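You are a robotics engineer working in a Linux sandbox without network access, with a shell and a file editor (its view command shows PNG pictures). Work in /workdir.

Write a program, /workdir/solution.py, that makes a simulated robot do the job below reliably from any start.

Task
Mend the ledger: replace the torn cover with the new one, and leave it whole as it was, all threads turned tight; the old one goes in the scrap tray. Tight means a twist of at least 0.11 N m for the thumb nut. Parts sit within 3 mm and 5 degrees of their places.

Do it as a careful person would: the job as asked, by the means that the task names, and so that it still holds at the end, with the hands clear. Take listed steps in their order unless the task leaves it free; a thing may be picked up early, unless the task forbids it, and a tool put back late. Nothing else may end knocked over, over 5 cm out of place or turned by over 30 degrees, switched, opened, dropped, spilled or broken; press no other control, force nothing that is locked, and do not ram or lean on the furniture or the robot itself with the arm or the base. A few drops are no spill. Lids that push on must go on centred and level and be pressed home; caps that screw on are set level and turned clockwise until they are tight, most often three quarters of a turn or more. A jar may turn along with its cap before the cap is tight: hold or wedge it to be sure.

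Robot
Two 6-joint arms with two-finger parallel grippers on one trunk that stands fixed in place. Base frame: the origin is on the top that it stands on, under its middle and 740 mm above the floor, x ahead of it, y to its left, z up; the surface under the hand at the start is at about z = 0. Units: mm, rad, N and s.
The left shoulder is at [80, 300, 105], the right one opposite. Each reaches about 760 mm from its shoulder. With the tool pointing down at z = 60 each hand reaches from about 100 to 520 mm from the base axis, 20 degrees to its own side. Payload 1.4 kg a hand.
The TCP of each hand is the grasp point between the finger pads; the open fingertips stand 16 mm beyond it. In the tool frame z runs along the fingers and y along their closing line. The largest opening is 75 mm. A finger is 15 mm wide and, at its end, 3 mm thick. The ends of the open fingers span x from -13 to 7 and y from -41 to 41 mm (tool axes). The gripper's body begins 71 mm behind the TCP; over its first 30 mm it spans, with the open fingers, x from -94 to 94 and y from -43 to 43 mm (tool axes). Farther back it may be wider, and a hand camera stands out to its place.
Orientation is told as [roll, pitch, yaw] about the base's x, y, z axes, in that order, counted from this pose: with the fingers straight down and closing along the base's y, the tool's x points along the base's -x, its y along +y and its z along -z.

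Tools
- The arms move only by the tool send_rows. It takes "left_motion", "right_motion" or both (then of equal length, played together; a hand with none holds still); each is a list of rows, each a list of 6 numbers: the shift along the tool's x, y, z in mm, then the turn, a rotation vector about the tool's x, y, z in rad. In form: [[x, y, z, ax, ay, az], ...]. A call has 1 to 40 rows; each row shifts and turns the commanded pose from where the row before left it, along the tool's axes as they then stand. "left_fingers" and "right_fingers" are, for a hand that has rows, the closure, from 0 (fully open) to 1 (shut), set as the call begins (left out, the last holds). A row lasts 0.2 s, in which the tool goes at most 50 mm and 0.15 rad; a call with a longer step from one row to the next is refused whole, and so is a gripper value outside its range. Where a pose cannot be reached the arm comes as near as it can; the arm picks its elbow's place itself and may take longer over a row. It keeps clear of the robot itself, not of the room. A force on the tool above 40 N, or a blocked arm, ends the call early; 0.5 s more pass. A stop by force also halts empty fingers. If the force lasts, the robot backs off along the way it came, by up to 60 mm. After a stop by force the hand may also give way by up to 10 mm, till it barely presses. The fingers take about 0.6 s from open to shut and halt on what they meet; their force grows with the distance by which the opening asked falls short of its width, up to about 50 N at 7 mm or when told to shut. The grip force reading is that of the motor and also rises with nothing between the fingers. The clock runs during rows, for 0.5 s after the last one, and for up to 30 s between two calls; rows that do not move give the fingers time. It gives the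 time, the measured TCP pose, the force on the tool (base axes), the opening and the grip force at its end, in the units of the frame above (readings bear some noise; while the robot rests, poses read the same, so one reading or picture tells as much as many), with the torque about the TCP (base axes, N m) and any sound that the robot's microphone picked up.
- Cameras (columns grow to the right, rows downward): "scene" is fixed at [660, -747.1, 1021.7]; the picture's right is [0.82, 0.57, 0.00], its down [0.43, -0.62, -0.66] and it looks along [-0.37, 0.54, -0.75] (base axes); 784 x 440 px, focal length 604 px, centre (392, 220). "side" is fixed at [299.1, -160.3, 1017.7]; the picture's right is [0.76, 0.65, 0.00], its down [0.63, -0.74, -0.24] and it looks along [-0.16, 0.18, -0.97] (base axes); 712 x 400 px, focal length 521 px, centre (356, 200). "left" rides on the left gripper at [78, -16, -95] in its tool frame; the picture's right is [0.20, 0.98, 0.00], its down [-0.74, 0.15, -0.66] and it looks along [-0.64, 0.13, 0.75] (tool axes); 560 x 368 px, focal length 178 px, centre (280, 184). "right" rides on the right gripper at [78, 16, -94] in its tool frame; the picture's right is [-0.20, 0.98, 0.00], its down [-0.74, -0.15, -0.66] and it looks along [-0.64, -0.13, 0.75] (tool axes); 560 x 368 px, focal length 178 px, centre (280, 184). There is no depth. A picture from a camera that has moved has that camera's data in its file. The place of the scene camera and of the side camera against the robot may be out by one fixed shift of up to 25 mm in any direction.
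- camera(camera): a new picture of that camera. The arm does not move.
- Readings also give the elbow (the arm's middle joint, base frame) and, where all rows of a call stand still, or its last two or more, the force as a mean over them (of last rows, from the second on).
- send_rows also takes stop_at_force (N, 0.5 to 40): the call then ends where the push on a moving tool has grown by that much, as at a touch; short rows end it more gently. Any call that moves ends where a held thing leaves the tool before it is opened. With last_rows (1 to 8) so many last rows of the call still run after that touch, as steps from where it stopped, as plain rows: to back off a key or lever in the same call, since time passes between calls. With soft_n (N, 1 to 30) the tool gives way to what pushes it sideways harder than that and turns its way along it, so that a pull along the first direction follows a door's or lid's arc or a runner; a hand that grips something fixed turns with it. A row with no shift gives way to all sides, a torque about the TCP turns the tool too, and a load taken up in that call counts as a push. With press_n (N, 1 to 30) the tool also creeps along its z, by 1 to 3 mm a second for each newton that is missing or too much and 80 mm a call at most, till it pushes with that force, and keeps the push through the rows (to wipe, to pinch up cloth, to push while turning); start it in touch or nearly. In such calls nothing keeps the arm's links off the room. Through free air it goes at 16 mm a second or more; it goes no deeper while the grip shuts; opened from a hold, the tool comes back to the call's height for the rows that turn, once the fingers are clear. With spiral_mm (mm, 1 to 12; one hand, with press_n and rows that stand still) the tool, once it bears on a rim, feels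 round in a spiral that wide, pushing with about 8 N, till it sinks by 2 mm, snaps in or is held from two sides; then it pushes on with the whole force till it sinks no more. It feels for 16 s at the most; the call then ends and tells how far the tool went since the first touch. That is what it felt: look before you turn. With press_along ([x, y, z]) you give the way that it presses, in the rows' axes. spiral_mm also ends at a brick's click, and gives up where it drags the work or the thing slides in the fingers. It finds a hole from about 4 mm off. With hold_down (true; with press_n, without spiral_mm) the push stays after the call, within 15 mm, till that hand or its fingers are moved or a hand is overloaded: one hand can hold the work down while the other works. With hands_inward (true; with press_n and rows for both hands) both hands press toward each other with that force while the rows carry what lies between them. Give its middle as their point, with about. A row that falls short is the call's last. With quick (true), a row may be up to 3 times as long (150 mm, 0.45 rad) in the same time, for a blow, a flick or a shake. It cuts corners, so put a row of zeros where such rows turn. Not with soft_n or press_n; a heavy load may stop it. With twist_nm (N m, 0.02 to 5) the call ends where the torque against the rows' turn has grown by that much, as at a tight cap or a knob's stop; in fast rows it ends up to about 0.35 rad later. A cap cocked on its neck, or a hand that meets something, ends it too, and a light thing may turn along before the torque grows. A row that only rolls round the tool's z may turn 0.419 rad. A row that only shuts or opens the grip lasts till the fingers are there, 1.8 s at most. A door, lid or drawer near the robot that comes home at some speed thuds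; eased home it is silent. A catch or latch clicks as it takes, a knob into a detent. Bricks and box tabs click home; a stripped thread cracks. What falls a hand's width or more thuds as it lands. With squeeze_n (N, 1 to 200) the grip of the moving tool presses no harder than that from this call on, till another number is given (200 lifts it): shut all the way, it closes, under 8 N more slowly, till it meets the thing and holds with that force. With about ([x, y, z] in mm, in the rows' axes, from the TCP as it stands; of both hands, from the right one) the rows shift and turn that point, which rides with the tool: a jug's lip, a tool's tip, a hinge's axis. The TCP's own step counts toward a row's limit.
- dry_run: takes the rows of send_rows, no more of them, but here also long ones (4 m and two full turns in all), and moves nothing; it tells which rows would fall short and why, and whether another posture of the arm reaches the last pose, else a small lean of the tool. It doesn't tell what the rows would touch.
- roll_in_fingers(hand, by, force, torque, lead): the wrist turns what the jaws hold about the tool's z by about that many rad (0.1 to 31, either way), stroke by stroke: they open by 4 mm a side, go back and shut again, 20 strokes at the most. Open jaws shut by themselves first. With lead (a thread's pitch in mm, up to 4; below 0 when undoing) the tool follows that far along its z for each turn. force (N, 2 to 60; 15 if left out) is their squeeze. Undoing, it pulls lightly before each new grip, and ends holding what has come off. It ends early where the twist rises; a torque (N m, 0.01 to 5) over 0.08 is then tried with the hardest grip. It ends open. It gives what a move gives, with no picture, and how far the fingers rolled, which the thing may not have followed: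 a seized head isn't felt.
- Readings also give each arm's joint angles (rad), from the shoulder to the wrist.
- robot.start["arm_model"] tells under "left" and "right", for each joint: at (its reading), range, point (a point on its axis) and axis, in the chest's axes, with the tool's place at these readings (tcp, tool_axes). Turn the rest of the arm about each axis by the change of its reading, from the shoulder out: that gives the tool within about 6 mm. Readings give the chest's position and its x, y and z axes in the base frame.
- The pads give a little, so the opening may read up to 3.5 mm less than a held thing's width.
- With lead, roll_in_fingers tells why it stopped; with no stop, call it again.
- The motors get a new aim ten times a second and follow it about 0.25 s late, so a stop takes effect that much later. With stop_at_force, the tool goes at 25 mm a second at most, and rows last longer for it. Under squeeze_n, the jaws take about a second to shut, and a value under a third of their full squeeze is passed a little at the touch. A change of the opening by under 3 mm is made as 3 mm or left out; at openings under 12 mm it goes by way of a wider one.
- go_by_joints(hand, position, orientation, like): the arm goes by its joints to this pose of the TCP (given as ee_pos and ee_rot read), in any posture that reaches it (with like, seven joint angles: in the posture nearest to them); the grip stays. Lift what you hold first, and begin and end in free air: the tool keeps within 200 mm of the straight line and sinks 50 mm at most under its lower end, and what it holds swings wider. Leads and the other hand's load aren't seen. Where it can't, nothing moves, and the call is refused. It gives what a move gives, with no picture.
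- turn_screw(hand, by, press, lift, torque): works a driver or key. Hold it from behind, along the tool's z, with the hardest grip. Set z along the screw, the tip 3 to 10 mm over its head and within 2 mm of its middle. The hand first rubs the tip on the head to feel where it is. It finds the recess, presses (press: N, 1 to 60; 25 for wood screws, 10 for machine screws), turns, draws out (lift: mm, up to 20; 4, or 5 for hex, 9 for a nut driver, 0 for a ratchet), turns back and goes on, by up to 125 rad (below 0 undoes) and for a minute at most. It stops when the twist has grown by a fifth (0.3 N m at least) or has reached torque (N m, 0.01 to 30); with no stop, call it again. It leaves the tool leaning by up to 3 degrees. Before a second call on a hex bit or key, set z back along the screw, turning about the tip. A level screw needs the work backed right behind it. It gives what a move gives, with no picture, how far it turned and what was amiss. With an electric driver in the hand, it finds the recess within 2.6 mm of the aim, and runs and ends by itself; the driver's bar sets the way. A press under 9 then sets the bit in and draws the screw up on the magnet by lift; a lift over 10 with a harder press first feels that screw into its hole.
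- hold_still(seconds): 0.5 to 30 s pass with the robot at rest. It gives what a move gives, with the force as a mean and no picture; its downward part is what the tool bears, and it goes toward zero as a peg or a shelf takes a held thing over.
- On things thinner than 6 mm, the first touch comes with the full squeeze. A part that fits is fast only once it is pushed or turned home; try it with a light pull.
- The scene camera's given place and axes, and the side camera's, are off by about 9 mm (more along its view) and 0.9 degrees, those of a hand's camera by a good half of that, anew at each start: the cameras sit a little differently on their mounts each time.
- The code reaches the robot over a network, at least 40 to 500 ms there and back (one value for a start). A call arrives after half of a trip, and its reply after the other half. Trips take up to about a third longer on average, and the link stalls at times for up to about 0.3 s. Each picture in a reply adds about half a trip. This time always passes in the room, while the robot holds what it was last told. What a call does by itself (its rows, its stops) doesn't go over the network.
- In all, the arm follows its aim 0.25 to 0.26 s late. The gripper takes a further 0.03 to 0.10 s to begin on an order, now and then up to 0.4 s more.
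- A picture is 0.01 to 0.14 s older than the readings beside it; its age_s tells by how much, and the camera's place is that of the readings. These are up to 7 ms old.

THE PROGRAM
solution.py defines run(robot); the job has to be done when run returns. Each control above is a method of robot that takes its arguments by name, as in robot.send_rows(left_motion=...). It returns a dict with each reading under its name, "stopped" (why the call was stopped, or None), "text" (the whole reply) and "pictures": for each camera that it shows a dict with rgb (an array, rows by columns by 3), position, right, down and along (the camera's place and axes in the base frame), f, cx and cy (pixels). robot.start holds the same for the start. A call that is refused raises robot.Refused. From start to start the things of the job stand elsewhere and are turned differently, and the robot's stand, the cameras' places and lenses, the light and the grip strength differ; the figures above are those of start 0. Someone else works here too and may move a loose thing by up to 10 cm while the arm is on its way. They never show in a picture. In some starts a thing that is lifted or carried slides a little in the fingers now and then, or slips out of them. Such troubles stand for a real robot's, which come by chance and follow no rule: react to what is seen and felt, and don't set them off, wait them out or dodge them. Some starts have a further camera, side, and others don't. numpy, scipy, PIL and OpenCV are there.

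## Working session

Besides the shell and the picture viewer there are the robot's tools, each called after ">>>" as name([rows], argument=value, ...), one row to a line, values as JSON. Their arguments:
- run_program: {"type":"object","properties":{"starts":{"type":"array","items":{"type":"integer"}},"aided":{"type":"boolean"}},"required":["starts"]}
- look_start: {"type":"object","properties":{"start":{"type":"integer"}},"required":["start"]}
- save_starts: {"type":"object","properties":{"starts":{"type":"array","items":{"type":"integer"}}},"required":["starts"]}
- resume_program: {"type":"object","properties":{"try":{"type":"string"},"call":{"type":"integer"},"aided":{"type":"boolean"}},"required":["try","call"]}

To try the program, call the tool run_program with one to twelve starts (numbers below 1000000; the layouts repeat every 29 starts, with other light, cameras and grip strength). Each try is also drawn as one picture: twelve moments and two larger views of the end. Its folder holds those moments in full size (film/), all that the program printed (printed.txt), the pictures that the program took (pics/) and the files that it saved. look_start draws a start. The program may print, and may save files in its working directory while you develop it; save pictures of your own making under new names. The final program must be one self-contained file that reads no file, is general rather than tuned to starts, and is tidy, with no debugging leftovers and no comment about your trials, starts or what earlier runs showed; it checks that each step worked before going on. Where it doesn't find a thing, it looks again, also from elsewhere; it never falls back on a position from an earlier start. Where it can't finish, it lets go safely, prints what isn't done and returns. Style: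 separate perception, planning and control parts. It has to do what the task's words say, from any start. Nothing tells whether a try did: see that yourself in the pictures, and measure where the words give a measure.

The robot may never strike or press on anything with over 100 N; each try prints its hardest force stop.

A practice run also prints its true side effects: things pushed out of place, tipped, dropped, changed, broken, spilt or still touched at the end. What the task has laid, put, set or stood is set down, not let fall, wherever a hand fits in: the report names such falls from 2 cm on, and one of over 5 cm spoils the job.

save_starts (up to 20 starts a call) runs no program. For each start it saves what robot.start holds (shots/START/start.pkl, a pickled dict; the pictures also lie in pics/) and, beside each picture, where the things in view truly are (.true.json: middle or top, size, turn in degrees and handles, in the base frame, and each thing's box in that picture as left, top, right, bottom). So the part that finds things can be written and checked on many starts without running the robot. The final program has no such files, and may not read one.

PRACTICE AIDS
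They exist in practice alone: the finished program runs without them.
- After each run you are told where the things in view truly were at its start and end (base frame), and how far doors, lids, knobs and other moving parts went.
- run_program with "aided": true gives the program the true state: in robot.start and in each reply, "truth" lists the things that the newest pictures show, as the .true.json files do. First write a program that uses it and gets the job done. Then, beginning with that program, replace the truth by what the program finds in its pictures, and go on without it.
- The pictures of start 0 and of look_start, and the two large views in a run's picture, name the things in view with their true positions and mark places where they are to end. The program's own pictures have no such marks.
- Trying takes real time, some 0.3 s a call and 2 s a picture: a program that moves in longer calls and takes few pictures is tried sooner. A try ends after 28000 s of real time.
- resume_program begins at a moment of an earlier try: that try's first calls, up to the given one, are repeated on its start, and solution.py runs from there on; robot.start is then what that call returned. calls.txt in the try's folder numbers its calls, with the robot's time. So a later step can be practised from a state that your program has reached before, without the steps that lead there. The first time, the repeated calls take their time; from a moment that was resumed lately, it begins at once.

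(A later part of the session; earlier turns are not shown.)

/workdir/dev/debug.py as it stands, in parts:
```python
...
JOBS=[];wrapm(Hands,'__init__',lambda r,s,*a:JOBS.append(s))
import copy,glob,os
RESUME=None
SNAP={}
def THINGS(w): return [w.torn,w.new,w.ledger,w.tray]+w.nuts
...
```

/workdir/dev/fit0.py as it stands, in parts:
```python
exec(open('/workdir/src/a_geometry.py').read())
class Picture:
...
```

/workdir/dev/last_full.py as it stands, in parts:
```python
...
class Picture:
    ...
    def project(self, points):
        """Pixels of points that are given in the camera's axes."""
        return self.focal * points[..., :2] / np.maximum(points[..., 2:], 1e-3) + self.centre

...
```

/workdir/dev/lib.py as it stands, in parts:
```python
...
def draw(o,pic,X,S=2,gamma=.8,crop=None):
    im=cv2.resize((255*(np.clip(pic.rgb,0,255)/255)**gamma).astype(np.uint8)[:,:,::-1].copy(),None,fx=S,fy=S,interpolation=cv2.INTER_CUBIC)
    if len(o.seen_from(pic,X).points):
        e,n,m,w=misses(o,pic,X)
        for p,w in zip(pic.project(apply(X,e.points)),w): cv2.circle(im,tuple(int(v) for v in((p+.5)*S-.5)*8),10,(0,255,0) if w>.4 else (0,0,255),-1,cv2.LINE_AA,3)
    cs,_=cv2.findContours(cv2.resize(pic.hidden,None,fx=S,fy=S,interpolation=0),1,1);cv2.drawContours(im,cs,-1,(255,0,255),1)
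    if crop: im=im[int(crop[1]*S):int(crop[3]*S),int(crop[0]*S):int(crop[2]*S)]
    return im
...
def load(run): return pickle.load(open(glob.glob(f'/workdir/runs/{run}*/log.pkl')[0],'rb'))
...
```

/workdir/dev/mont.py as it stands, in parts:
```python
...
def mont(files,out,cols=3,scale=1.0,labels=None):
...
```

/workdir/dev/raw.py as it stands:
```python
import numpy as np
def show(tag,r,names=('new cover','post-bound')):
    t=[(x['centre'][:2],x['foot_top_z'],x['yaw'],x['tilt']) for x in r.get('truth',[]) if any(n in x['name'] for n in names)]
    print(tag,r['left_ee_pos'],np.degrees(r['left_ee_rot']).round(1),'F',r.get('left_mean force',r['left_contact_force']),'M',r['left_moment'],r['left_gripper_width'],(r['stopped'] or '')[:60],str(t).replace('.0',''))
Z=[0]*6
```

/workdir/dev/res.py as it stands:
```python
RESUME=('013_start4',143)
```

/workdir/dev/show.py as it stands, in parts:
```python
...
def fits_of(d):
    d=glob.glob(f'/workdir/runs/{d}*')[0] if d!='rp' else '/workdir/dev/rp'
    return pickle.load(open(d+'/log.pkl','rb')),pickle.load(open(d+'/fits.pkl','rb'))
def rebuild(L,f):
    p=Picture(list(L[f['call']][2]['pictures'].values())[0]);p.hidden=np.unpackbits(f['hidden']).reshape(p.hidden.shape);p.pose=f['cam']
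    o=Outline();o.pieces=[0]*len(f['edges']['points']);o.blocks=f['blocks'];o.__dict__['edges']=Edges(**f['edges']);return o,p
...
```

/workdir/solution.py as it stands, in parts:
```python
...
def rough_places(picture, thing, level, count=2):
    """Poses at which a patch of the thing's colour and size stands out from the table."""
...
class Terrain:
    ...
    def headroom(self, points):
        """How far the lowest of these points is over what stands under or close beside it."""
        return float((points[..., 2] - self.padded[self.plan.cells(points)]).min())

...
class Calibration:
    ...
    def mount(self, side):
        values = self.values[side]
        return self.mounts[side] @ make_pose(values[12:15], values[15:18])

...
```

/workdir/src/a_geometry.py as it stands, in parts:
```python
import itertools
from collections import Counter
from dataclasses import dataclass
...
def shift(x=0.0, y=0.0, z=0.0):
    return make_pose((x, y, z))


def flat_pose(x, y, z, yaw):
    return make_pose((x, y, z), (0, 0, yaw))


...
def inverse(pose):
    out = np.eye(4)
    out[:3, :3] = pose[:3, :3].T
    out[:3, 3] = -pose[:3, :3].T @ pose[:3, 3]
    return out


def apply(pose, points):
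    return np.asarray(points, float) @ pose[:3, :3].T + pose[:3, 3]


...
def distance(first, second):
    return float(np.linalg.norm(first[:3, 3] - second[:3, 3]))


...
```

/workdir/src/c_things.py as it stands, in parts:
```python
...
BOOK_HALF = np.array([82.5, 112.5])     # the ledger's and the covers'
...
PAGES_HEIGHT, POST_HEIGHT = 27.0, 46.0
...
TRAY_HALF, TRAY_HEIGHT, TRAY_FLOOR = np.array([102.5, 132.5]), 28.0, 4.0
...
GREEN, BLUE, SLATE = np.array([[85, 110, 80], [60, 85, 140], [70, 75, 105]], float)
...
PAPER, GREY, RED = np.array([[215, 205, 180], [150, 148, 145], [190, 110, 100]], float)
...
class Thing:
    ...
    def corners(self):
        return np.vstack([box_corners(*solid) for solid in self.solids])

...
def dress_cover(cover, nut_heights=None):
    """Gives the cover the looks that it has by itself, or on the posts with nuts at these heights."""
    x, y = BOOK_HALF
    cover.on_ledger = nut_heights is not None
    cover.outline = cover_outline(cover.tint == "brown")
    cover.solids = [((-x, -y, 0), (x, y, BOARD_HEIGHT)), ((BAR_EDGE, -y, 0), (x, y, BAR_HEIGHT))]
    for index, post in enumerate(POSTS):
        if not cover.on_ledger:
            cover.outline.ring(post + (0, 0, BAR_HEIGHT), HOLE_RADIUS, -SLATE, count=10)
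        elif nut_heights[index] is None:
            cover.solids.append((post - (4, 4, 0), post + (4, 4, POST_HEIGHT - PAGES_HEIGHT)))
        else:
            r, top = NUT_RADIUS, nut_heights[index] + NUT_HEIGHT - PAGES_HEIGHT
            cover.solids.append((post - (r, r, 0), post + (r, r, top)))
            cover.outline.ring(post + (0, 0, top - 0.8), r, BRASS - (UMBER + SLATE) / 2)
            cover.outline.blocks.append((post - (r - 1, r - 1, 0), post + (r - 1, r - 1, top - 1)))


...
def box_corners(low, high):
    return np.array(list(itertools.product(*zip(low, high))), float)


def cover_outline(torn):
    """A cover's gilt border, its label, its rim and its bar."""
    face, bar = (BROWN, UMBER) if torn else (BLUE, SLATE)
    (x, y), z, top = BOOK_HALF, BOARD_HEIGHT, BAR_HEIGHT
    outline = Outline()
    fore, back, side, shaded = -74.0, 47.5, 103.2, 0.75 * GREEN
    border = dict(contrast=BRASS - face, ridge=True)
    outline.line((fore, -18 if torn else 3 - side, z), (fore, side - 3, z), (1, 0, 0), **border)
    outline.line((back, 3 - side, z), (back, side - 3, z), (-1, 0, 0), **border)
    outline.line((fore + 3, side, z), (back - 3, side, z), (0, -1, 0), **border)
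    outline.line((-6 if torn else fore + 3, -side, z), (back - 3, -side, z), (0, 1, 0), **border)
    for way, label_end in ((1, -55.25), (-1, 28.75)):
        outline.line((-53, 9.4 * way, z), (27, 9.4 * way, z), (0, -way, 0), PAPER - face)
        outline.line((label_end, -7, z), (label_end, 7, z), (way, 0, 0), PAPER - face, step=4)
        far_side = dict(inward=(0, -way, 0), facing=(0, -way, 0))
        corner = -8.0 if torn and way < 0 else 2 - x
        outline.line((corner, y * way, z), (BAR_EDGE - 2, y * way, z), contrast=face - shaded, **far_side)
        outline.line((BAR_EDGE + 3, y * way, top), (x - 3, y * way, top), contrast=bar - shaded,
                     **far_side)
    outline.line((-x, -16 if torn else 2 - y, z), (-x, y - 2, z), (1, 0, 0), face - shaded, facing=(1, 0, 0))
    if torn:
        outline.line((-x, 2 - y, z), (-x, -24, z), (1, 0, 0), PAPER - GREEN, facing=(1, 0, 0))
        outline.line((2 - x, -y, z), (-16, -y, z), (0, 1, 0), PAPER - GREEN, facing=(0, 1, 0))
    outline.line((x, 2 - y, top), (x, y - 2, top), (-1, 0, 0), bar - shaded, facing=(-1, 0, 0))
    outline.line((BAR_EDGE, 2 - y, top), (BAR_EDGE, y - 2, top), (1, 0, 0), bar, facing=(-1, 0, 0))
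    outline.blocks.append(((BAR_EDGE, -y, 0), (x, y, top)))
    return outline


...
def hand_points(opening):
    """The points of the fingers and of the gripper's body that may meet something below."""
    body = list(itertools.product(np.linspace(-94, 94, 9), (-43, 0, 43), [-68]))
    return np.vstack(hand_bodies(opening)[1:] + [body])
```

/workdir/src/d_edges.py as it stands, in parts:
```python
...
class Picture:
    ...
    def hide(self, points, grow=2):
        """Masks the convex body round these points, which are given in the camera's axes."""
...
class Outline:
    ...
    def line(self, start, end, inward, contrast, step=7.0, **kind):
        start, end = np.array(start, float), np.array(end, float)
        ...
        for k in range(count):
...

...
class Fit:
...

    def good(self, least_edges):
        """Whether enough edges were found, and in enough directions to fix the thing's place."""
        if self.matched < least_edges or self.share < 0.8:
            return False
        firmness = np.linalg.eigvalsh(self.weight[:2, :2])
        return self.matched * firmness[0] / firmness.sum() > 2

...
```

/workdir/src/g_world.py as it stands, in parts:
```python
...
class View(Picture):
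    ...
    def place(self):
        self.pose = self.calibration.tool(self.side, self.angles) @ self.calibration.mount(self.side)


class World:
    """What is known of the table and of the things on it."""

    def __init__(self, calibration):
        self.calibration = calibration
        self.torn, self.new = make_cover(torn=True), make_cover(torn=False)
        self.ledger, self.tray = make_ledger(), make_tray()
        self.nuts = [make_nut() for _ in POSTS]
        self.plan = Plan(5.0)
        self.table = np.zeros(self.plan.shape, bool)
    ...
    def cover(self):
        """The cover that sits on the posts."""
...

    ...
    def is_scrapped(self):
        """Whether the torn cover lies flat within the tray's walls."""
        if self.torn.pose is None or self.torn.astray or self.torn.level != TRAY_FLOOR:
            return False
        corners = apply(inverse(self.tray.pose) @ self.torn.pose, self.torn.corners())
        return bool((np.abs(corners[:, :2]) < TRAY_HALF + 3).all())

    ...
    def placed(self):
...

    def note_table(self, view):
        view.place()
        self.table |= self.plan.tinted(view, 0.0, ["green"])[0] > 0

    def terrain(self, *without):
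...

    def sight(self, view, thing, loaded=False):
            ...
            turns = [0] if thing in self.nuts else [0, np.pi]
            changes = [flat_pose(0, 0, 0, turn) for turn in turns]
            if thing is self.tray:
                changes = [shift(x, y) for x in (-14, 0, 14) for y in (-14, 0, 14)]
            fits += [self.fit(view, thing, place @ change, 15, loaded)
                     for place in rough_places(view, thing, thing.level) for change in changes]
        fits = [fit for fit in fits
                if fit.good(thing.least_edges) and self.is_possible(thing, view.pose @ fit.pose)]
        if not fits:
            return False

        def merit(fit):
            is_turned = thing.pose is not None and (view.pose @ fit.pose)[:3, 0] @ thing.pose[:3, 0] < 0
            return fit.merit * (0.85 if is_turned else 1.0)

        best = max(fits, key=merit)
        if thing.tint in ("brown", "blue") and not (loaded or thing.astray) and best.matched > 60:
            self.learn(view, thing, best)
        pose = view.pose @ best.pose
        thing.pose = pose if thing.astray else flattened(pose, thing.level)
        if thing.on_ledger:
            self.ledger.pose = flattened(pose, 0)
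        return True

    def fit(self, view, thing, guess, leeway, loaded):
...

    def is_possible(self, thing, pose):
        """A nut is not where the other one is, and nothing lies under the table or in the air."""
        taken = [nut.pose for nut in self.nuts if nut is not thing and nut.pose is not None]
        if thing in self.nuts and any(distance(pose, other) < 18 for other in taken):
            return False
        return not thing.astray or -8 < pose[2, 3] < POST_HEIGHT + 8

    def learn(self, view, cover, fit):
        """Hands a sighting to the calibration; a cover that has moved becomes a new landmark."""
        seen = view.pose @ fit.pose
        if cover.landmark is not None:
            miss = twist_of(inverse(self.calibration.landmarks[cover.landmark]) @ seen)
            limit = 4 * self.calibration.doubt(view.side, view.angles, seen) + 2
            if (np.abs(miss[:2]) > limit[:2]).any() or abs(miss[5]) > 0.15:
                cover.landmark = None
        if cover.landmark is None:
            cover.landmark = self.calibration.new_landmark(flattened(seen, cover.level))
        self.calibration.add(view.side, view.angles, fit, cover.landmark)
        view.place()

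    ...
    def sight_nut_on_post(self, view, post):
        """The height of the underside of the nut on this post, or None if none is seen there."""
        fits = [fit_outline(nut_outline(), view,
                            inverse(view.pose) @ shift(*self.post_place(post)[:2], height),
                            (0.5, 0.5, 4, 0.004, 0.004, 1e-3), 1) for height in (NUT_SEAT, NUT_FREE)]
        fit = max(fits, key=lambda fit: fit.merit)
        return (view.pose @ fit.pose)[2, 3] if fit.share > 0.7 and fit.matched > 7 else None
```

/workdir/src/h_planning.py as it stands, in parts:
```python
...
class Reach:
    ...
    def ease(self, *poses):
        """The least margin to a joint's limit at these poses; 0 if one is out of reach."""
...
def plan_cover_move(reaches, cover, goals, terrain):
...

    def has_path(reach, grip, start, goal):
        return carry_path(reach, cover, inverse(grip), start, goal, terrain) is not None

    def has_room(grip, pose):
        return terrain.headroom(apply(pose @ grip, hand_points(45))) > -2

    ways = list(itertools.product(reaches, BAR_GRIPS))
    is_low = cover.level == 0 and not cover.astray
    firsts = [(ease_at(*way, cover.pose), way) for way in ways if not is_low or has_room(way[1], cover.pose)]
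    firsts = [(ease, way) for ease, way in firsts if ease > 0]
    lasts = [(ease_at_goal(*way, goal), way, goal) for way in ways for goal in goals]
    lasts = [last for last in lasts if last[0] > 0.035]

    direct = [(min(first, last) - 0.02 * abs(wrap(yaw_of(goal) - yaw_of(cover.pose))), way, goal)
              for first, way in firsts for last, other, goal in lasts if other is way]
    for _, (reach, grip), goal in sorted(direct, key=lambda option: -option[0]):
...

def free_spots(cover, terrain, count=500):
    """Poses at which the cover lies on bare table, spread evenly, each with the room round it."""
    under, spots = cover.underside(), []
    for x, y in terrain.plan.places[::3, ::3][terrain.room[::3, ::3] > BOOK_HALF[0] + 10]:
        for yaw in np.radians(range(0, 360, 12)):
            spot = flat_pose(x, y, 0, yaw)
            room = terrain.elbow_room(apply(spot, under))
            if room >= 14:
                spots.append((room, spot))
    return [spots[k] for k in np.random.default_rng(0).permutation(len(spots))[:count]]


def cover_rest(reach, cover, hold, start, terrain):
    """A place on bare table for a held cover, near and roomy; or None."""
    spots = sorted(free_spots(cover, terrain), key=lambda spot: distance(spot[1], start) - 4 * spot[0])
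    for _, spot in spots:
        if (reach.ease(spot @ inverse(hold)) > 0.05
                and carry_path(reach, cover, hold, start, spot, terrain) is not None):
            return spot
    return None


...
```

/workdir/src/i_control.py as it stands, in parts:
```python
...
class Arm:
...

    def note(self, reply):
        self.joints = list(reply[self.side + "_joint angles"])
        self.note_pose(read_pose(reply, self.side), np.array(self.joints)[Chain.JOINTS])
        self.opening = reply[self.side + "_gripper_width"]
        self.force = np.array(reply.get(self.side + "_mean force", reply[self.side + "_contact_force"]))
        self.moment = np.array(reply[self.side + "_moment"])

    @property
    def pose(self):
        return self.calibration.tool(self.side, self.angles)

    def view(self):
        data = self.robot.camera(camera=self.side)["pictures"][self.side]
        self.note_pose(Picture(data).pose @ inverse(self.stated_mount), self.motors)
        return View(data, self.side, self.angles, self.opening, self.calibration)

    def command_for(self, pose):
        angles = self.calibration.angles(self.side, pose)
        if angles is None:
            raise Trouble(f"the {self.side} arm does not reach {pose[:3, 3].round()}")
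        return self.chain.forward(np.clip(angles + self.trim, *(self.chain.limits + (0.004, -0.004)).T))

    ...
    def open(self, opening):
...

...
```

```bash
cd /workdir && cut -c1-200 runs/016_start4/trace.txt | head -32; sed -n '/STEP 4/,+40p' runs/013_start4/trace.txt | cut -c1-200 | head -12
```

```text
  0 STEP scrap_torn_cover at call 143
  0 == scrap_torn_cover t=0
  0 == find t=0 scrap tray
  0   reset [1.4 0.9 2.9 | -0.2 0.2 -0.1]
  3 sight l scrap tray True (245.4 247.9 0.0 y90.6 t0.0) 114/0.94 <255 245 0 y90 t0>
  3 == bring_cover t=465 torn cover
  3 plan ('left', '-90', '(245.4 243.9 4.0 y90.6 t0.0)', True) 0.0s
  3 == close_in t=465 left torn cover 46
  4   send l {'opening': 46} (242.6 316.8 83.6 y0.2 t0.6) lag [-0.9 -0.5 -1.6 | 0.1 0.4 0.1] F [ 1.07 -0.66  0.64] M [-0.02  0.01  0.  ] w 46.4 
  6 sight l torn cover True (243.6 248.5 4.0 y90.4 t0.0) 147/0.95 <252 245 4 y90 t0>
  8 sight l torn cover True (243.4 248.3 4.0 y90.4 t0.0) 129/0.95 <252 245 4 y90 t0>
 12   settled [1.3 -0.2 1.2 | -0.1 0.1 -0.1]
 14   send l {'opening': 0} (243.6 317.5 23.8 y0.5 t0.2) lag [0.5 -0.3 -0.4 | -0.1 0.3 -0.0] F [0.63 0.48 0.31] M [-0.07  0.07  0.03] w 25.3 
 14 == carry t=478 left
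 16 held torn cover [-0.5 -0.0 0.7 | -0.4 0.1 -0.1] <253 245 39 y90 t0>
 16   settled [-1.2 -0.2 -0.6 | 0.0 -0.1 0.2]
 18 held torn cover [0.1 0.1 0.2 | 0.3 -0.1 0.1] <236 202 36 y90 t0>
 18 sight l scrap tray False  39/0.91 27/0.32 27/0.31 28/0.37 17/0.22 31/0.35 28/0.32 23/0.29 26/0.32 23/0.26 
 18 !! trouble the scrap tray is not where it was
 18 == clear_hands t=484
 18 == put_aside t=484 left
 18 !! trouble there is no room for the torn cover
 19   send l {'stop_at_force': 6} (226.6 273.5 47.2 y0.9 t0.4) lag [-1.0 -0.6 0.1 | 0.1 -0.3 0.0] F [ 0.2  0.3 -0.8] M [ 0.02  0.09 -0.03] w 25.3 STOP row 9 (left hand): the force on the tool changed 
 20   send l {'opening': 42} (225.7 273.4 47.0 y0.9 t0.6) lag [-0.1 -0.2 0.2 | 0.1 -0.1 -0.0] F [-0.53  0.12 -0.24] M [ 0.03 -0.01  0.02] w 42.4 
 21 STEP scrap_torn_cover at call 164
 21 == find t=490 torn cover
 21   reset [-0.1 -0.5 2.8 | -0.0 0.3 0.1]
 24 sight l torn cover True (226.7 204.5 31.0 y91.3 t11.8) 142/0.83 49/0.26 57/0.33 21/0.16 53/0.34 <236 202 4 y91 t12>
 24 == scrap_torn_cover t=493
 24 == find t=493 scrap tray
 26 sight l scrap tray False  80/0.66 49/0.45 53/0.50 53/0.48 51/0.48 55/0.51 38/0.36 53/0.49 39/0.37 51/0.46 40/0.56 42/0.59 29/0.40 32/0.42 21/0.29 19/0.27 23/0.32 35/0.42 29/0.37 
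 28 sight l scrap tray False  85/0.71 85/0.71 85/0.71 72/0.50 73/0.51 74/0.52 58/0.39 71/0.49 66/0.43 75/0.50 41/0.56 31/0.42 33/0.45 43/0.59 40/0.53 42/0.58 45/0.56 40/0.51 33/0.45 
143 STEP 4 at call 143
143 == fit_new_cover t=462
143 == find t=462 ledger
143   reset [1.4 0.9 2.9 | -0.2 0.2 -0.1]
146 sight l ledger True (296.2 25.9 0.0 y97.8 t0.0) 106/0.95 <303 22 0 y97 t0>
146 == bring_cover t=467 new cover
146 plan ('right', '-90', '(260.0 -195.0 0.0 y108.0 t0.0)', False) 2.9s
149 sight r new cover True (285.3 -264.0 0.0 y-20.2 t0.0) 191/0.99 <288 -268 0 y-21 t0>
151 sight r new cover True (285.4 -265.2 0.0 y-20.1 t0.0) 186/0.99 <288 -268 0 y-21 t0>
153 sight r new cover True (284.5 -265.0 0.0 y-20.4 t0.0) 214/0.99 <288 -268 0 y-21 t0>
155 sight r new cover True (286.8 -264.4 0.0 y-20.4 t0.0) 201/0.98 <288 -268 0 y-21 t0>
157 sight r new cover True (286.0 -264.1 0.0 y-20.1 t0.0) 196/0.99 <288 -268 0 y-21 t0>
```

```bash
cd /workdir && cut -c1-170 runs/016_start4/trace.txt | sed -n '33,200p' | grep -v "scrap tray False" | head -40
```

```text
 65 sight l scrap tray True (246.4 248.5 0.0 y91.0 t0.0) 81/0.81 41/0.37 41/0.37 41/0.37 36/0.31 34/0.30 37/0.30 51/0.29 53/0.30 46/0.26 39/0.63 41/0.66 41/0.66 30/0.38 2
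 69 == bring_cover t=598 torn cover
 69 plan ('left', '-90', '(246.4 244.5 4.0 y91.0 t0.0)', True) 0.0s
 69 == close_in t=598 left torn cover 46
 70   send l {'opening': 46} (226.6 277.0 82.9 y0.9 t11.5) lag [-0.1 0.3 -0.9 | -0.2 -0.3 -0.5] F [-0.12  0.24  0.29] M [0.01 0.01 0.04] w 46.4 
 72 sight l torn cover False  137/0.73 52/0.28 48/0.28 64/0.42 44/0.30 
 72 !! trouble the torn cover is not where it was
 72 == clear_hands t=604
 73   send l {'opening': 46.4} (225.7 277.1 65.3 y0.7 t11.5) lag [1.2 0.7 -1.4 | -0.2 -0.3 -0.4] F [-0.11  0.21  0.6 ] M [ 0.02  0.   -0.01] w 46.4 
 74 STEP scrap_torn_cover at call 217
 74 == find t=607 torn cover
 76 sight l torn cover True (226.7 204.4 31.1 y91.3 t11.8) 141/0.82 51/0.27 50/0.29 32/0.19 53/0.33 <236 202 4 y91 t12>
 76 == scrap_torn_cover t=610
 76 == find t=610 scrap tray
130 !! trouble the scrap tray is nowhere to be seen
130 == clear_hands t=732
131   send r {'opening': 75.0} (236.8 -238.1 157.4 y16.8 t1.3) lag [-0.0 1.7 1.1 | 0.3 0.0 0.4] F [0.61 0.52 0.39] M [ 0.    0.04 -0.03] w 75.0 
131 STEP scrap_torn_cover at call 274
131 == find t=734 torn cover
134 sight l torn cover True (227.1 204.3 31.0 y91.2 t11.8) 143/0.83 51/0.27 55/0.31 37/0.20 61/0.31 <236 202 4 y91 t12>
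134 == scrap_torn_cover t=739
134 == find t=739 scrap tray
188 !! trouble the scrap tray is nowhere to be seen
188 == clear_hands t=861
189   send r {'opening': 75.0} (238.7 -238.3 157.8 y17.0 t1.3) lag [-1.8 0.8 0.7 | 0.2 -0.1 0.3] F [0.54 0.38 0.76] M [ 0.03 -0.01 -0.03] w 75.0 
189 STEP scrap_torn_cover at call 332
189 == find t=863 torn cover
192 sight l torn cover True (227.6 203.9 31.0 y91.2 t11.8) 143/0.84 53/0.28 55/0.31 36/0.19 59/0.30 <236 202 4 y91 t12>
192 == scrap_torn_cover t=868
192 == find t=868 scrap tray
246 !! trouble the scrap tray is nowhere to be seen
246 == clear_hands t=990
247   send r {'opening': 75.0} (236.7 -237.9 157.8 y17.1 t1.2) lag [-0.0 1.7 0.5 | 0.2 -0.0 0.2] F [0.39 0.31 0.43] M [0.03 0.01 0.  ] w 75.0 
247 STEP scrap_torn_cover at call 390
247 == find t=991 torn cover
250 sight l torn cover True (227.5 204.1 31.1 y91.2 t11.8) 141/0.83 53/0.28 60/0.34 35/0.20 75/0.37 <236 202 4 y91 t12>
250 == scrap_torn_cover t=997
250 == find t=997 scrap tray
291 sight l scrap tray True (246.1 248.3 0.0 y90.8 t0.0) 81/0.82 39/0.35 37/0.33 40/0.36 40/0.36 35/0.31 34/0.30 46/0.26 54/0.31 55/0.31 37/0.54 39/0.65 39/0.67 39/0.65 3
295 == bring_cover t=1102 torn cover
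```

```bash
cd /workdir && python3 - <<'E'
def sub(f,a,b,n=1):
    s=open(f).read();assert s.count(a)>=1,(f,a);open(f,'w').write(s.replace(a,b) if n==0 else s.replace(a,b,n))
c='src/c_things.py';g='src/g_world.py';e='src/d_edges.py';j='src/j_task.py';h='src/h_planning.py';i='src/i_control.py'
sub(c,'''    if torn:
        outline.line((-x, 2 - y, z), (-x, -24, z), (1, 0, 0), PAPER - GREEN, facing=(1, 0, 0))
        outline.line((2 - x, -y, z), (-16, -y, z), (0, 1, 0), PAPER - GREEN, facing=(0, 1, 0))
''','''    if torn and on_ledger:
        outline.line((-x, 2 - y, z), (-x, -24, z), (1, 0, 0), PAPER - GREEN, facing=(1, 0, 0))
        outline.line((2 - x, -y, z), (-16, -y, z), (0, 1, 0), PAPER - GREEN, facing=(0, 1, 0))
''')
sub(c,'''def cover_outline(torn):
    """A cover's gilt border, its label, its rim and its bar."""''','''def cover_outline(torn, on_ledger):
    """A cover's gilt border, its label, its rim and its bar, and the pages under a torn corner."""''')
sub(c,'cover_outline(cover.tint == "brown")','cover_outline(cover.tint == "brown", cover.on_ledger)')
s=open(e).read()
a=s.index('    def good(self');b=s.index('    @property\n    def merit')
s=s[:a]+'''    @property
    def is_firm(self):
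        """Whether edges were found in enough directions to fix the thing's place."""
        firmness = np.linalg.eigvalsh(self.weight[:2, :2])
        return self.matched * firmness[0] > 2 * firmness.sum()

'''+s[b:]
open(e,'w').write(s)
s=open(g).read()
a=s.index('        view.place()\n        fits = []');b=s.index('        if not fits:\n')
s=s[:a]+'''        view = view.masked(self.in_the_way(thing))
        fits = [] if thing.pose is None else [self.fit(view, thing, thing.pose, 3, loaded)]
        if not (fits and self.bears_out(fits[0], view, thing)):
            turns = [0] if thing in self.nuts else [0, np.pi]
            changes = [flat_pose(0, 0, 0, turn) for turn in turns]
            if thing is self.tray:
                changes = [shift(x, y) for x in (-14, 0, 14) for y in (-14, 0, 14)]
            fits += [self.fit(view, thing, place @ change, 15, loaded)
                     for place in rough_places(view, thing, thing.level) for change in changes]
            fits = [fit for fit in fits if self.is_credible(fit, view, thing)]
'''+s[b:]
a=s.index('    def is_possible');b=s.index('    def learn')
s=s[:a]+'''    def in_the_way(self, thing):
        """The corners of those solids of other things that stand higher than this one lies."""
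        solids = [apply(other.pose, box_corners(*solid))
                  for other in self.placed() if other is not thing for solid in other.solids]
        return [corners for corners in solids if corners[:, 2].max() > thing.level + thing.face + 1]

    def bears_out(self, fit, view, thing):
        """Whether a fit leaves no doubt that the thing is where it was."""
        if fit.share > 0.9 and self.is_credible(fit, view, thing):
            return True
        return (fit.share > 0.86 and fit.matched > 0.7 * thing.least_edges and not thing.astray
                and distance(view.pose @ fit.pose, thing.pose) < 5)

    def is_credible(self, fit, view, thing):
        """It takes most of the edges; no nut is where the other one is, and nothing is in the air."""
        pose = view.pose @ fit.pose
        least_share = 0.65 if thing.astray and fit.matched > 80 else 0.8
        if fit.matched < thing.least_edges or fit.share < least_share or not fit.is_firm:
            return False
        taken = [nut.pose for nut in self.nuts if nut is not thing and nut.pose is not None]
        if thing in self.nuts and any(distance(pose, other) < 18 for other in taken):
            return False
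        return not thing.astray or -8 < pose[2, 3] < POST_HEIGHT + 8

'''+s[b:]
s=s.replace('''@ self.calibration.mount(self.side)

''','''@ self.calibration.mount(self.side)

    def masked(self, bodies):
        """A copy of the view, placed anew, with these bodies masked as well."""
        self.place()
        view = copy.copy(self)
        view.hidden = self.hidden.copy()
        for body in bodies:
            view.hide(apply(inverse(view.pose), body), grow=1)
        return view

''',1)
s=s.replace("self.torn.astray or self.torn.level != TRAY_FLOOR:","self.torn.astray or abs(self.torn.level - TRAY_FLOOR) > 1:")
s=s.replace('''is seen there."""
''','''is seen there."""
        view.place()
''')
s=s.replace('''        if thing.tint in ("brown", "blue") and not (loaded or thing.astray) and best.matched > 60:''','''        is_clear = best.matched > 60 and best.is_firm and not (loaded or thing.astray)
        if is_clear and thing in (self.torn, self.new):''')
open(g,'w').write(s)
sub('src/a_geometry.py',"import itertools\n","import copy\nimport itertools\n")
sub(h,"def free_spots(cover, terrain, count=500):","def free_spots(cover, terrain, least_room=14, count=500):")
sub(h,"terrain.room[::3, ::3] > BOOK_HALF[0] + 10]","terrain.room[::3, ::3] > BOOK_HALF[0] + least_room - 4]")
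sub(h,"if room >= 14:","if room >= least_room:")
sub(h,'''    spots = sorted(free_spots(cover, terrain), key=lambda spot: distance(spot[1], start) - 4 * spot[0])
    for _, spot in spots:
        if (reach.ease(spot @ inverse(hold)) > 0.05
''','''    spots = free_spots(cover, terrain, least_room=7, count=4000)
    for _, spot in sorted(spots, key=lambda spot: distance(spot[1], start) - 8 * min(spot[0], 30)):
        tool = spot @ inverse(hold)
        if (reach.ease(tool) > 0.03 and terrain.headroom(apply(tool, hand_points(45))) > -2
''')
sub(j,"is_low = " ,"is_low = ") if False else None
sub(h,"is_low = cover.level == 0 and not cover.astray","is_low = cover.level < 1 and not cover.astray")
E
dev/mk.sh dev/debug.py dev/res.py; python3 -c "import ast;ast.parse(open('solution.py').read())"; grep -n "\.good(" src/*.py
```

```text
(no output)
```

>>> resume_program(try="013_start4", call=143, aided=true)

```text
start 4: the program ran to its end; ended at 961 s after 201 calls; force stops 0; side effects: none; picture: runs/017_start4/film.png
truly, at the start (base frame, mm): post-bound ledger middle [303.0, 22.0, 23.0], turned 96.0 degrees; new cover middle [288.0, -268.0, 6.0], turned -21.0 degrees; thumb nut middle [365.0, 99.0, 46.0], turned 96.0 degrees; thumb nut middle [226.0, 83.0, 46.0], turned 96.0 degrees; torn cover middle [303.0, 22.0, 33.0], turned 96.0 degrees; scrap top [255.0, 245.0, 4.0], turned 90.0 degrees; scrap tray middle [255.0, 245.0, 14.0], turned 90.0 degrees; pocket volume middle [255.0, -484.0, 62.0], turned 90.0 degrees; pocket volume middle [255.0, -538.0, 62.0], turned 90.0 degrees; sorting stand middle [255.0, -565.0, 19.0], turned 90.0 degrees; pocket volume middle [255.0, -592.0, 62.0], turned -90.0 degrees; pocket volume middle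 [255.0, -646.0, 62.0], turned 90.0 degrees
truly, at the end (base frame, mm): post-bound ledger middle [301.0, 23.0, 23.0], turned 98.0 degrees; new cover middle [302.0, 23.0, 33.0], turned 97.0 degrees; thumb nut middle [362.0, 101.0, 46.0], turned -136.0 degrees; thumb nut middle [223.0, 83.0, 46.0], turned -168.0 degrees; torn cover middle [252.0, 245.0, 10.0], turned 90.0 degrees; scrap top [255.0, 245.0, 4.0], turned 90.0 degrees; pocket volume middle [255.0, -484.0, 62.0], turned 90.0 degrees; scrap tray middle [255.0, 245.0, 14.0], turned 90.0 degrees; pocket volume middle [255.0, -538.0, 62.0], turned 90.0 degrees; pocket volume middle [255.0, -592.0, 62.0], turned -90.0 degrees; sorting stand middle [255.0, -565.0, 19.0], turned 90.0 degrees; pocket volume middle [255.0, -646.0, 62.0], turned 90.0 degrees
The ledger is mended.
calls 202 sim 961 real 357 troubles 0
```

```bash
cd /workdir && cut -c1-215 runs/017_start4/trace.txt | sed -n '/seat_cover/,$p' | head -78
```

```text
 52 == seat_cover t=558 left
 54 held new cover [-0.0 -0.0 -0.1 | -0.1 0.1 0.1] <301 21 51 y97 t0>
 59   settled [0.2 0.2 -0.0 | -0.1 0.1 -0.1]
 62 held new cover [-0.2 -0.3 -0.5 | 0.2 0.3 -0.2] <302 21 30 y97 t1>
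 64 held new cover [-0.0 -0.3 -0.0 | -0.1 0.3 0.0] <303 22 27 y97 t0>
 66   send l {'opening': 40} (288.4 94.0 45.5 y7.3 t0.4) lag [1.9 1.7 -4.5 | -0.0 0.5 0.5] F [ 0.39 -0.03  2.54] M [ 0.    0.02 -0.01] w 40.4 
 68 sight l new cover True (295.4 26.1 27.0 y97.3 t0.0) 149/0.90 <303 22 27 y97 t0>
 68 STEP put_nut_on at call 211
 68 == put_nut_on t=585 0
 68 == pick_nut t=585 thumb nut
 68 == close_in t=585 left thumb nut 42
 69   send l {'opening': 42} (107.9 80.5 84.5 y-76.5 t0.4) lag [-0.1 -2.7 -2.7 | 0.3 0.1 -0.5] F [ 0.68 -1.91  0.58] M [0.03 0.03 0.06] w 40.4 
 71 sight l thumb nut True (110.5 80.7 0.0 y-77.5 t0.0) 24/1.00 <429 165 0 y120 t0> <117 77 0 y62 t0>
 73 sight l thumb nut True (110.7 80.4 0.0 y-77.5 t0.0) 21/0.88 <429 165 0 y120 t0> <117 77 0 y62 t0>
 76   settled [0.3 0.6 0.6 | -0.2 0.3 0.0]
 78   send l {'stop_at_force': 4} (111.4 80.3 17.5 y-77.3 t0.2) lag [-0.3 -2.8 -2.1 | 0.3 -0.4 0.3] F [-0.6 -0.2  0.1] M [ 0.02  0.04 -0.01] w 40.4 
 79   send l {'opening': 0} (111.2 81.4 16.3 y-77.3 t0.3) lag [0.9 -2.6 -0.8 | 0.3 -0.1 0.1] F [-0.16  0.13  0.24] M [-0.01  0.02  0.02] w 22.8 
 79 == carry t=601 left
 81 held thumb nut [-0.8 -0.3 0.5 | 0.1 -0.2 -0.0] <429 165 0 y120 t0> <117 78 12 y63 t0>
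 81   settled [1.3 -1.1 -1.5 | -0.1 0.2 -0.1]
 83 held thumb nut [-1.2 -0.2 2.3 | 0.1 -0.5 0.0] <429 165 0 y120 t0> <221 81 61 y-28 t0>
 83 sight l new cover True (297.6 26.9 27.0 y97.6 t0.0) 120/1.00 <303 22 27 y97 t0>
 85 held thumb nut [0.1 -0.1 -0.5 | 0.1 0.1 -0.0] <429 165 0 y120 t0> <224 85 49 y-160 t0>
 87   settled [0.3 -0.2 0.1 | -0.0 0.1 -0.2]
 89   send l {'opening': 0, 'twist_nm': 0.15} (218.2 85.8 59.6 y-167.6 t0.5) lag [-0.4 0.7 -4.2 | -0.2 0.5 -0.6] F [0.8 0.2 4.4] M [0.05 0.08 0.04] w 22.8 
 91   send l {} (218.0 86.3 60.1 y-167.6 t0.4) lag [0.4 -0.6 3.3 | 0.1 0.3 -0.1] F [-0.14  0.57 -2.63] M [-0.07 -0.08 -0.04] w 22.6 
 92   send l {} (217.0 86.4 59.8 y-167.6 t0.3) lag [-0.8 -1.0 6.3 | 0.1 -0.0 0.0] F [ 0.12  0.87 -5.78] M [-0.06 -0.11  0.  ] w 22.6 
 93 comes_up False (217.4 85.3 59.8 y-167.6 t0.0) [ 0.6 -0.6  1.7] <429 165 0 y120 t0> <224 82 44 y-22 t0>
 93 == tighten_nut t=634 0
 95   send l {'opening': 0, 'twist_nm': 0.15} (217.0 85.2 61.1 y-162.0 t0.3) lag [-2.8 1.1 0.7 | -0.0 -0.3 -0.4] F [ 0.4 -1.   1. ] M [-0.04  0.08  0.03] w 22.9 
 97   send l {'opening': 0, 'twist_nm': 0.15} (217.3 85.9 60.1 y-162.5 t0.4) lag [-2.4 0.5 1.1 | -0.0 -0.5 0.0] F [ 1.8 -1.4  0.4] M [0.11 0.11 0.02] w 22.9 
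 99 sight l new cover True (296.9 27.1 27.0 y97.9 t0.0) 127/0.97 <302 22 27 y97 t0>
 99 nut on post 43.5 exp 43.1 <429 165 0 y120 t0> <224 82 43 y-104 t0>
101   send l {'opening': 0, 'twist_nm': 0.15} (218.2 86.0 59.4 y-161.8 t0.1) lag [-0.3 0.8 1.2 | -0.2 -0.0 -0.6] F [ 1.6 -1.4  0.3] M [0.19 0.09 0.04] w 22.9 
103   send l {'opening': 0, 'twist_nm': 0.15} (218.1 85.8 59.0 y-162.2 t0.3) lag [-0.7 1.0 1.1 | 0.1 -0.3 -0.2] F [ 0.8 -0.5  0.7] M [-0.04  0.04  0.03] w 22.8 
105   send l {'opening': 0, 'twist_nm': 0.15} (216.5 85.7 58.2 y-162.2 t0.4) lag [-2.2 0.6 1.3 | 0.2 -0.3 -0.3] F [-0.8  0.3 -0.2] M [-0.19 -0.05  0.02] w 22.6 
107 sight l new cover True (296.7 27.5 27.0 y98.0 t0.0) 126/0.98 <302 22 27 y97 t0>
107 nut on post 41.5 exp 41.3 <429 165 0 y120 t0> <224 82 41 y-54 t0>
109   send l {'opening': 0, 'twist_nm': 0.15} (217.0 86.0 57.9 y-162.1 t0.1) lag [-1.2 0.7 0.8 | -0.0 -0.0 -0.4] F [0.1 0.6 0.2] M [-0.09 -0.05  0.  ] w 22.8 
111   send l {'opening': 0, 'twist_nm': 0.15} (216.7 86.1 56.4 y-162.1 t0.2) lag [-1.5 0.5 1.7 | 0.1 -0.1 -0.4] F [0.4 1.4 0.6] M [-0.17 -0.01 -0.03] w 22.9 
113   send l {'opening': 0, 'twist_nm': 0.15} (217.3 86.8 55.9 y-162.5 t0.3) lag [-0.7 0.1 1.5 | 0.1 -0.2 0.0] F [ 0.3 -1.3  1.4] M [0.13 0.04 0.01] w 22.9 
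115 sight l new cover True (295.8 27.3 27.0 y97.8 t0.0) 126/0.98 <302 22 27 y97 t0>
115 nut on post 40.1 exp 39.4 <429 165 0 y120 t0> <224 83 39 y2 t0>
117   send l {'opening': 0, 'twist_nm': 0.15} (216.8 87.4 54.5 y-110.6 t0.4) lag [0.0 0.0 0.0 | 0.0 0.0 0.0] F [0.6 1.3 0.1] M [ 0.08  0.09 -0.08] w 22.9 STOP row 29 (left hand): the torque grew by the amount asked;
120 twist 0.18 h 39.00 <429 165 0 y120 t0> <223 83 39 y-169 t0> <301 23 0 y97 t0>
122 sight l new cover True (295.8 27.7 27.0 y97.9 t0.0) 126/0.99 <302 23 27 y97 t0>
122 nut on post 39.6 exp 39.0 <429 165 0 y120 t0> <223 83 39 y-169 t0>
123 STEP put_nut_on at call 266
123 == put_nut_on t=758 1
123 == pick_nut t=758 thumb nut
123 == close_in t=758 left thumb nut 42
123   reset [0.4 0.1 3.4 | 0.2 -0.1 -0.4]
125   send l {'opening': 42} (419.7 168.7 81.3 y-20.5 t0.1) lag [0.1 -0.3 0.8 | 0.1 -0.2 0.5] F [-3.07  0.98 -1.26] M [-0.02  0.01 -0.01] w 43.0 
127 sight l thumb nut True (421.5 170.0 0.0 y-20.2 t0.0) 24/1.00 <429 165 0 y120 t0> <223 83 39 y-169 t0>
129 sight l thumb nut True (421.0 170.2 0.0 y-20.2 t0.0) 24/1.00 <429 165 0 y120 t0> <223 83 39 y-169 t0>
133   settled [-0.2 1.3 -1.4 | -0.3 0.1 -0.3]
135   send l {'stop_at_force': 4} (422.1 171.2 19.1 y-19.6 t0.4) lag [-0.1 1.5 -0.2 | -0.2 0.1 -0.0] F [ 0.5 -0.3  0.1] M [-0.01 -0.02  0.02] w 43.0 
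136   send l {'opening': 0} (421.7 170.8 18.5 y-19.6 t0.3) lag [0.1 0.6 0.1 | -0.0 0.0 0.1] F [-0.91  0.36  0.02] M [-0.02 -0.01  0.02] w 22.8 
136 == carry t=778 left
138 held thumb nut [-1.0 -0.4 1.7 | 0.1 -0.4 0.0] <428 165 8 y120 t0> <223 83 39 y-169 t0>
138   settled [1.4 -0.5 0.9 | -0.1 0.1 0.1]
140 held thumb nut [-0.5 -0.1 0.5 | 0.0 -0.1 -0.0] <364 104 58 y-168 t0> <223 83 39 y-169 t0>
140 sight l new cover True (294.5 26.5 27.0 y97.7 t0.0) 114/0.94 <302 23 27 y97 t0>
142 held thumb nut [0.5 -0.2 2.0 | -0.0 -5.2 -0.0] <361 103 49 y-139 t1> <223 83 39 y-169 t0>
150   settled [-0.3 0.1 -0.8 | 0.1 -0.0 0.2]
152   send l {'opening': 0, 'twist_nm': 0.15} (354.5 105.8 61.6 y-147.2 t0.4) lag [1.7 -0.6 -5.9 | 0.2 0.3 -0.5] F [-0.1 -0.1  2.1] M [-0.12 -0.07  0.04] w 22.8 
154   send l {} (354.1 105.2 61.7 y-147.3 t0.4) lag [1.1 -0.8 2.0 | 0.2 0.3 0.2] F [ 0.12 -0.08 -0.78] M [-0.01 -0.01  0.02] w 22.8 
155   send l {} (353.9 105.2 61.5 y-147.3 t0.4) lag [1.0 -1.0 5.0 | 0.2 0.3 0.2] F [-0.53  0.79 -2.44] M [ 0.   -0.04 -0.04] w 22.8 
156   send l {} (353.7 105.3 62.0 y-147.3 t0.7) lag [0.9 -1.4 7.8 | 0.6 0.2 0.2] F [-0.08  0.95 -4.63] M [-0.1  -0.12  0.02] w 22.8 
157 comes_up False (354.1 105.0 61.2 y-147.3 t0.5) [ 0.8 -0.9  4.2] <362 101 44 y2 t0> <223 83 39 y-169 t0>
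157 == tighten_nut t=812 1
159   send l {'opening': 0, 'twist_nm': 0.15} (356.3 106.5 60.9 y-141.4 t0.7) lag [2.1 0.2 1.1 | 0.7 0.3 -0.5] F [ 2.  -1.6  0.7] M [-0.1  -0.07  0.01] w 22.9 
161   send l {'opening': 0, 'twist_nm': 0.15} (355.9 106.7 60.2 y-141.8 t0.5) lag [2.0 -0.2 1.0 | 0.4 0.4 -0.2] F [0.6 0.3 0.2] M [-0.15 -0.1   0.03] w 23.1 
163 sight l new cover True (294.7 27.2 27.0 y98.1 t0.0) 129/0.95 <302 23 27 y97 t0>
163 nut on post 43.2 exp 43.1 <362 101 43 y-80 t0> <223 83 39 y-169 t0>
165   send l {'opening': 0, 'twist_nm': 0.15} (355.6 106.1 58.8 y-141.7 t0.4) lag [0.7 1.0 1.9 | 0.4 0.2 -0.3] F [ 0.1 -0.8  1.3] M [-0.14 -0.06 -0.01] w 22.9 
167   send l {'opening': 0, 'twist_nm': 0.15} (355.4 106.7 58.7 y-141.6 t0.3) lag [1.0 0.6 1.3 | 0.1 0.4 -0.4] F [ 1.9 -1.8  0.6] M [0.01 0.15 0.03] w 22.9 
169   send l {'opening': 0, 'twist_nm': 0.15} (355.3 106.4 58.5 y-141.9 t0.6) lag [0.7 0.6 1.0 | 0.5 0.4 -0.1] F [ 0.3 -0.8  1.2] M [0.06 0.07 0.02] w 22.9 
```

View /workdir/runs/017_start4/film.png

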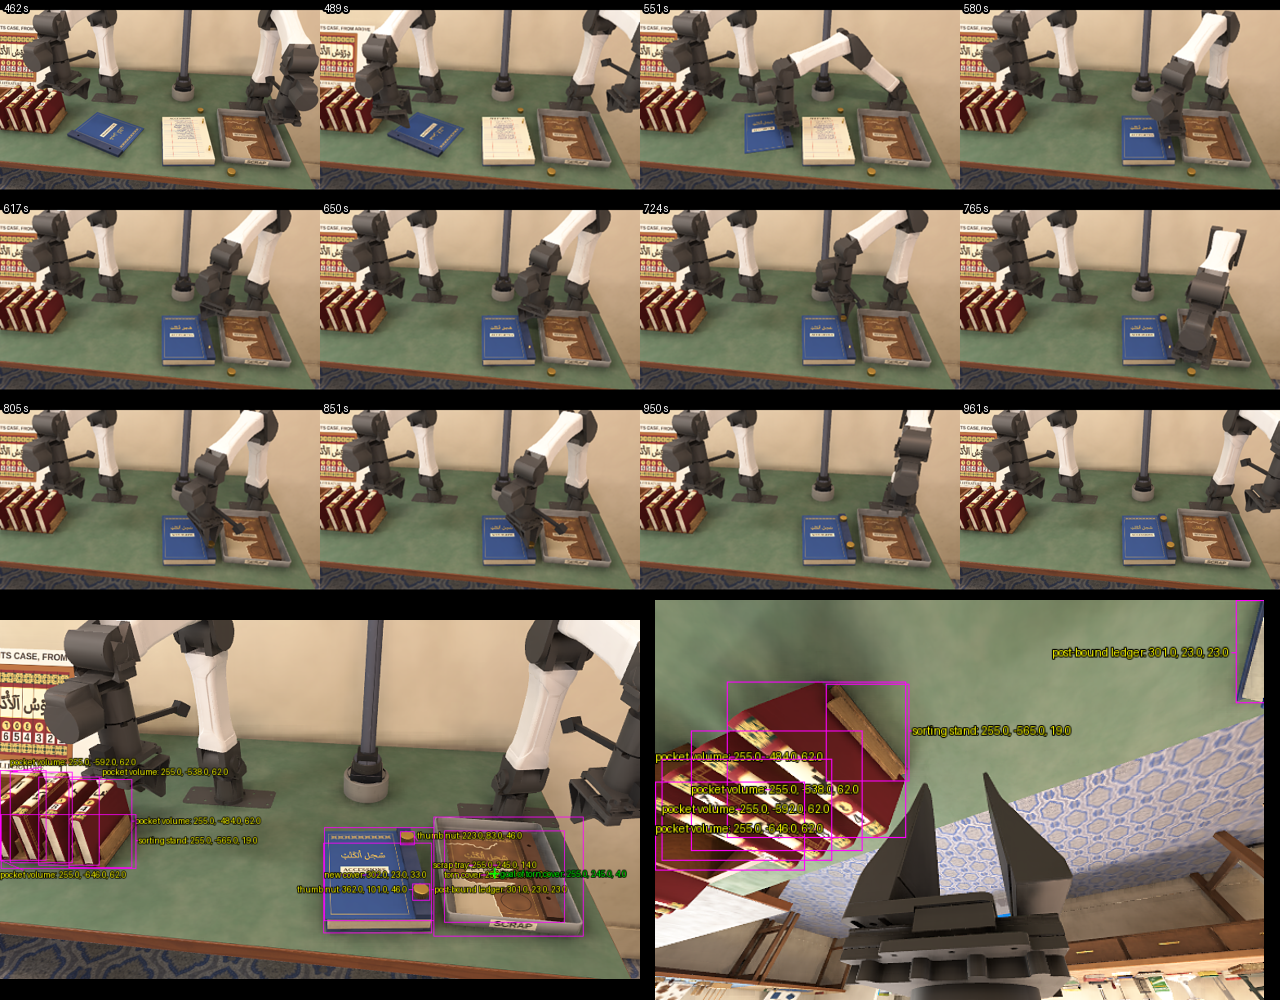

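```bash
cd /workdir && sed -n '1,3p;116,120p' runs/017_start4/calls.txt; grep -n "twist " runs/017_start4/trace.txt | cut -c1-150; cat dev/raw.py - > solution.py <<'E'
def run(robot):
    def go(tag,rows,**k):
        r=robot.send_rows(left_motion=rows,**k);t=[x['yaw'] for x in r['truth'] if 'nut' in x['name'] and x['centre'][2]>30 or 'post-b' in x['name']]
        x=[l for l in r['text'].split('\n') if not l.startswith(('left','right','chest','time'))]
        print(tag,'%.1f'%np.degrees(r['left_ee_rot'][2]),r['left_moment'][2],r['left_grasp_force'],t,*x,end=' | ')
    for k in range(10): go(k,[[0,0,0,0,0,.03],Z,Z])
    go('max',[Z]*4,squeeze_n=200,left_fingers=1.)
    for k in range(12): go(k,[[0,0,0,0,0,.04],Z,Z])
E
```

```text
1 1.7 s send_rows
2 1.8 s camera
3 4.8 s send_rows
116 423.0 s camera
117 424.2 s send_rows
118 425.0 s go_by_joints
119 428.0 s send_rows
120 428.0 s camera
86:120 twist 0.18 h 39.00 <429 165 0 y120 t0> <223 83 39 y-169 t0> <301 23 0 y97 t0>
128:184 twist 0.12 h 39.00 <361 101 39 y-132 t0> <223 83 39 y-168 t0> <301 23 0 y98 t0>
130:189 twist 0.18 h 39.00 <362 101 39 y-136 t0> <223 83 39 y-168 t0> <301 23 0 y98 t0>
```

>>> resume_program(try="017_start4", call=260, aided=true)

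```text
start 4: the program ran to its end; ended at 777 s after 23 calls; force stops 0; side effects: lg nut1 is still touched; picture: runs/018_start4/film.png
truly, at the start (base frame, mm): post-bound ledger middle [303.0, 22.0, 23.0], turned 96.0 degrees; new cover middle [288.0, -268.0, 6.0], turned -21.0 degrees; thumb nut middle [365.0, 99.0, 46.0], turned 96.0 degrees; thumb nut middle [226.0, 83.0, 46.0], turned 96.0 degrees; torn cover middle [303.0, 22.0, 33.0], turned 96.0 degrees; scrap top [255.0, 245.0, 4.0], turned 90.0 degrees; scrap tray middle [255.0, 245.0, 14.0], turned 90.0 degrees; pocket volume middle [255.0, -484.0, 62.0], turned 90.0 degrees; pocket volume middle [255.0, -538.0, 62.0], turned 90.0 degrees; sorting stand middle [255.0, -565.0, 19.0], turned 90.0 degrees; pocket volume middle [255.0, -592.0, 62.0], turned -90.0 degrees; pocket volume middle [255.0, -646.0, 62.0], turned 90.0 degrees
truly, at the end (base frame, mm): post-bound ledger middle [302.0, 23.0, 23.0], turned 97.0 degrees; new cover middle [302.0, 23.0, 33.0], turned 97.0 degrees; thumb nut middle [429.0, 165.0, 7.0], turned 120.0 degrees; thumb nut middle [223.0, 83.0, 46.0], turned -178.0 degrees; torn cover middle [252.0, 245.0, 10.0], turned 90.0 degrees; scrap top [255.0, 245.0, 4.0], turned 90.0 degrees; pocket volume middle [255.0, -484.0, 62.0], turned 90.0 degrees; scrap tray middle [255.0, 245.0, 14.0], turned 90.0 degrees; pocket volume middle [255.0, -538.0, 62.0], turned 90.0 degrees; pocket volume middle [255.0, -592.0, 62.0], turned -90.0 degrees; sorting stand middle [255.0, -565.0, 19.0], turned 90.0 degrees; pocket volume middle [255.0, -646.0, 62.0], turned 90.0 degrees
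0 -109.4 0.02 31.2 [97.0, -169.0] | 1 -110.3 0.15 31.6 [97.0, -169.0] | 2 -111.6 0.21 31.5 [97.0, -169.0] | 3 -113.7 0.11 31.7 [97.0, -169.0] | 4 -115.3 0.14 31.7 [97.0, -169.0] | 5 -117.1 0.11 32.0 [97.0, -170.0] | 6 -119.3 0.06 32.3 [97.0, -170.0] | 7 -121.0 0.13 30.8 [97.0, -170.0] | 8 -122.8 0.06 31.5 [97.0, -170.0] | 9 -124.1 0.1 31.0 [97.0, -171.0] | max -124.5 0.12 53.0 [97.0, -171.0] | 0 -126.2 0.19 52.6 [97.0, -172.0] | 1 -128.0 0.25 52.3 [97.0, -172.0] | 2 -130.3 0.24 52.0 [97.0, -172.0] | 3 -132.6 0.25 52.1 [97.0, -172.0] | 4 -134.6 0.26 52.2 [97.0, -172.0] | 5 -136.8 0.28 51.9 [97.0, -172.0] | 6 -139.3 0.28 52.9 [97.0, -172.0] | 7 -141.8 0.15 52.6 [97.0, -174.0] | 8 -144.9 0.11 52.4 [97.0, -177.0] | 9 -146.6 0.17 52.8 [97.0, -178.0] | 10 -148.3 0.27 52.8 [97.0, -178.0] | 11 -150.3 0.34 52.9 [97.0, -178.0] |
```

```bash
cd /workdir/dev && python3 show.py 017 81 83 85 138 140 142 && python3 - <<'E'
import pickle
F=pickle.load(open('/workdir/runs/017_start4/fits.pkl','rb'))
for f in F:
    if f['call'] in(81,83,85,138,140,142) and len(f['edges']['points'])==24: print(f['call'],f['matched'],round(f['share'],2))
E
cat > z3.py <<'E'
from show import *
L,F=fits_of('017');ims=[];lab=[]
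for f in F:
    if f['call'] in(81,83,85,138,140,142) and len(f['edges']['points'])==24:
        o,p=rebuild(L,f);x,y=p.project(apply(f['pose'],np.array([[0,0,10.]])))[0]
        ims.append(draw(o,p,f['pose'],5,.9,(x-30,y-30,x+30,y+30)));lab.append(str(f['call']))
mont(ims,'/workdir/view/m.png',4,1,lab)
E
python3 z3.py
```

```text
81 10 1.0
83 10 1.0
85 10 1.0
138 11 1.0
140 10 0.91
142 7 0.64
142 9 0.82
```

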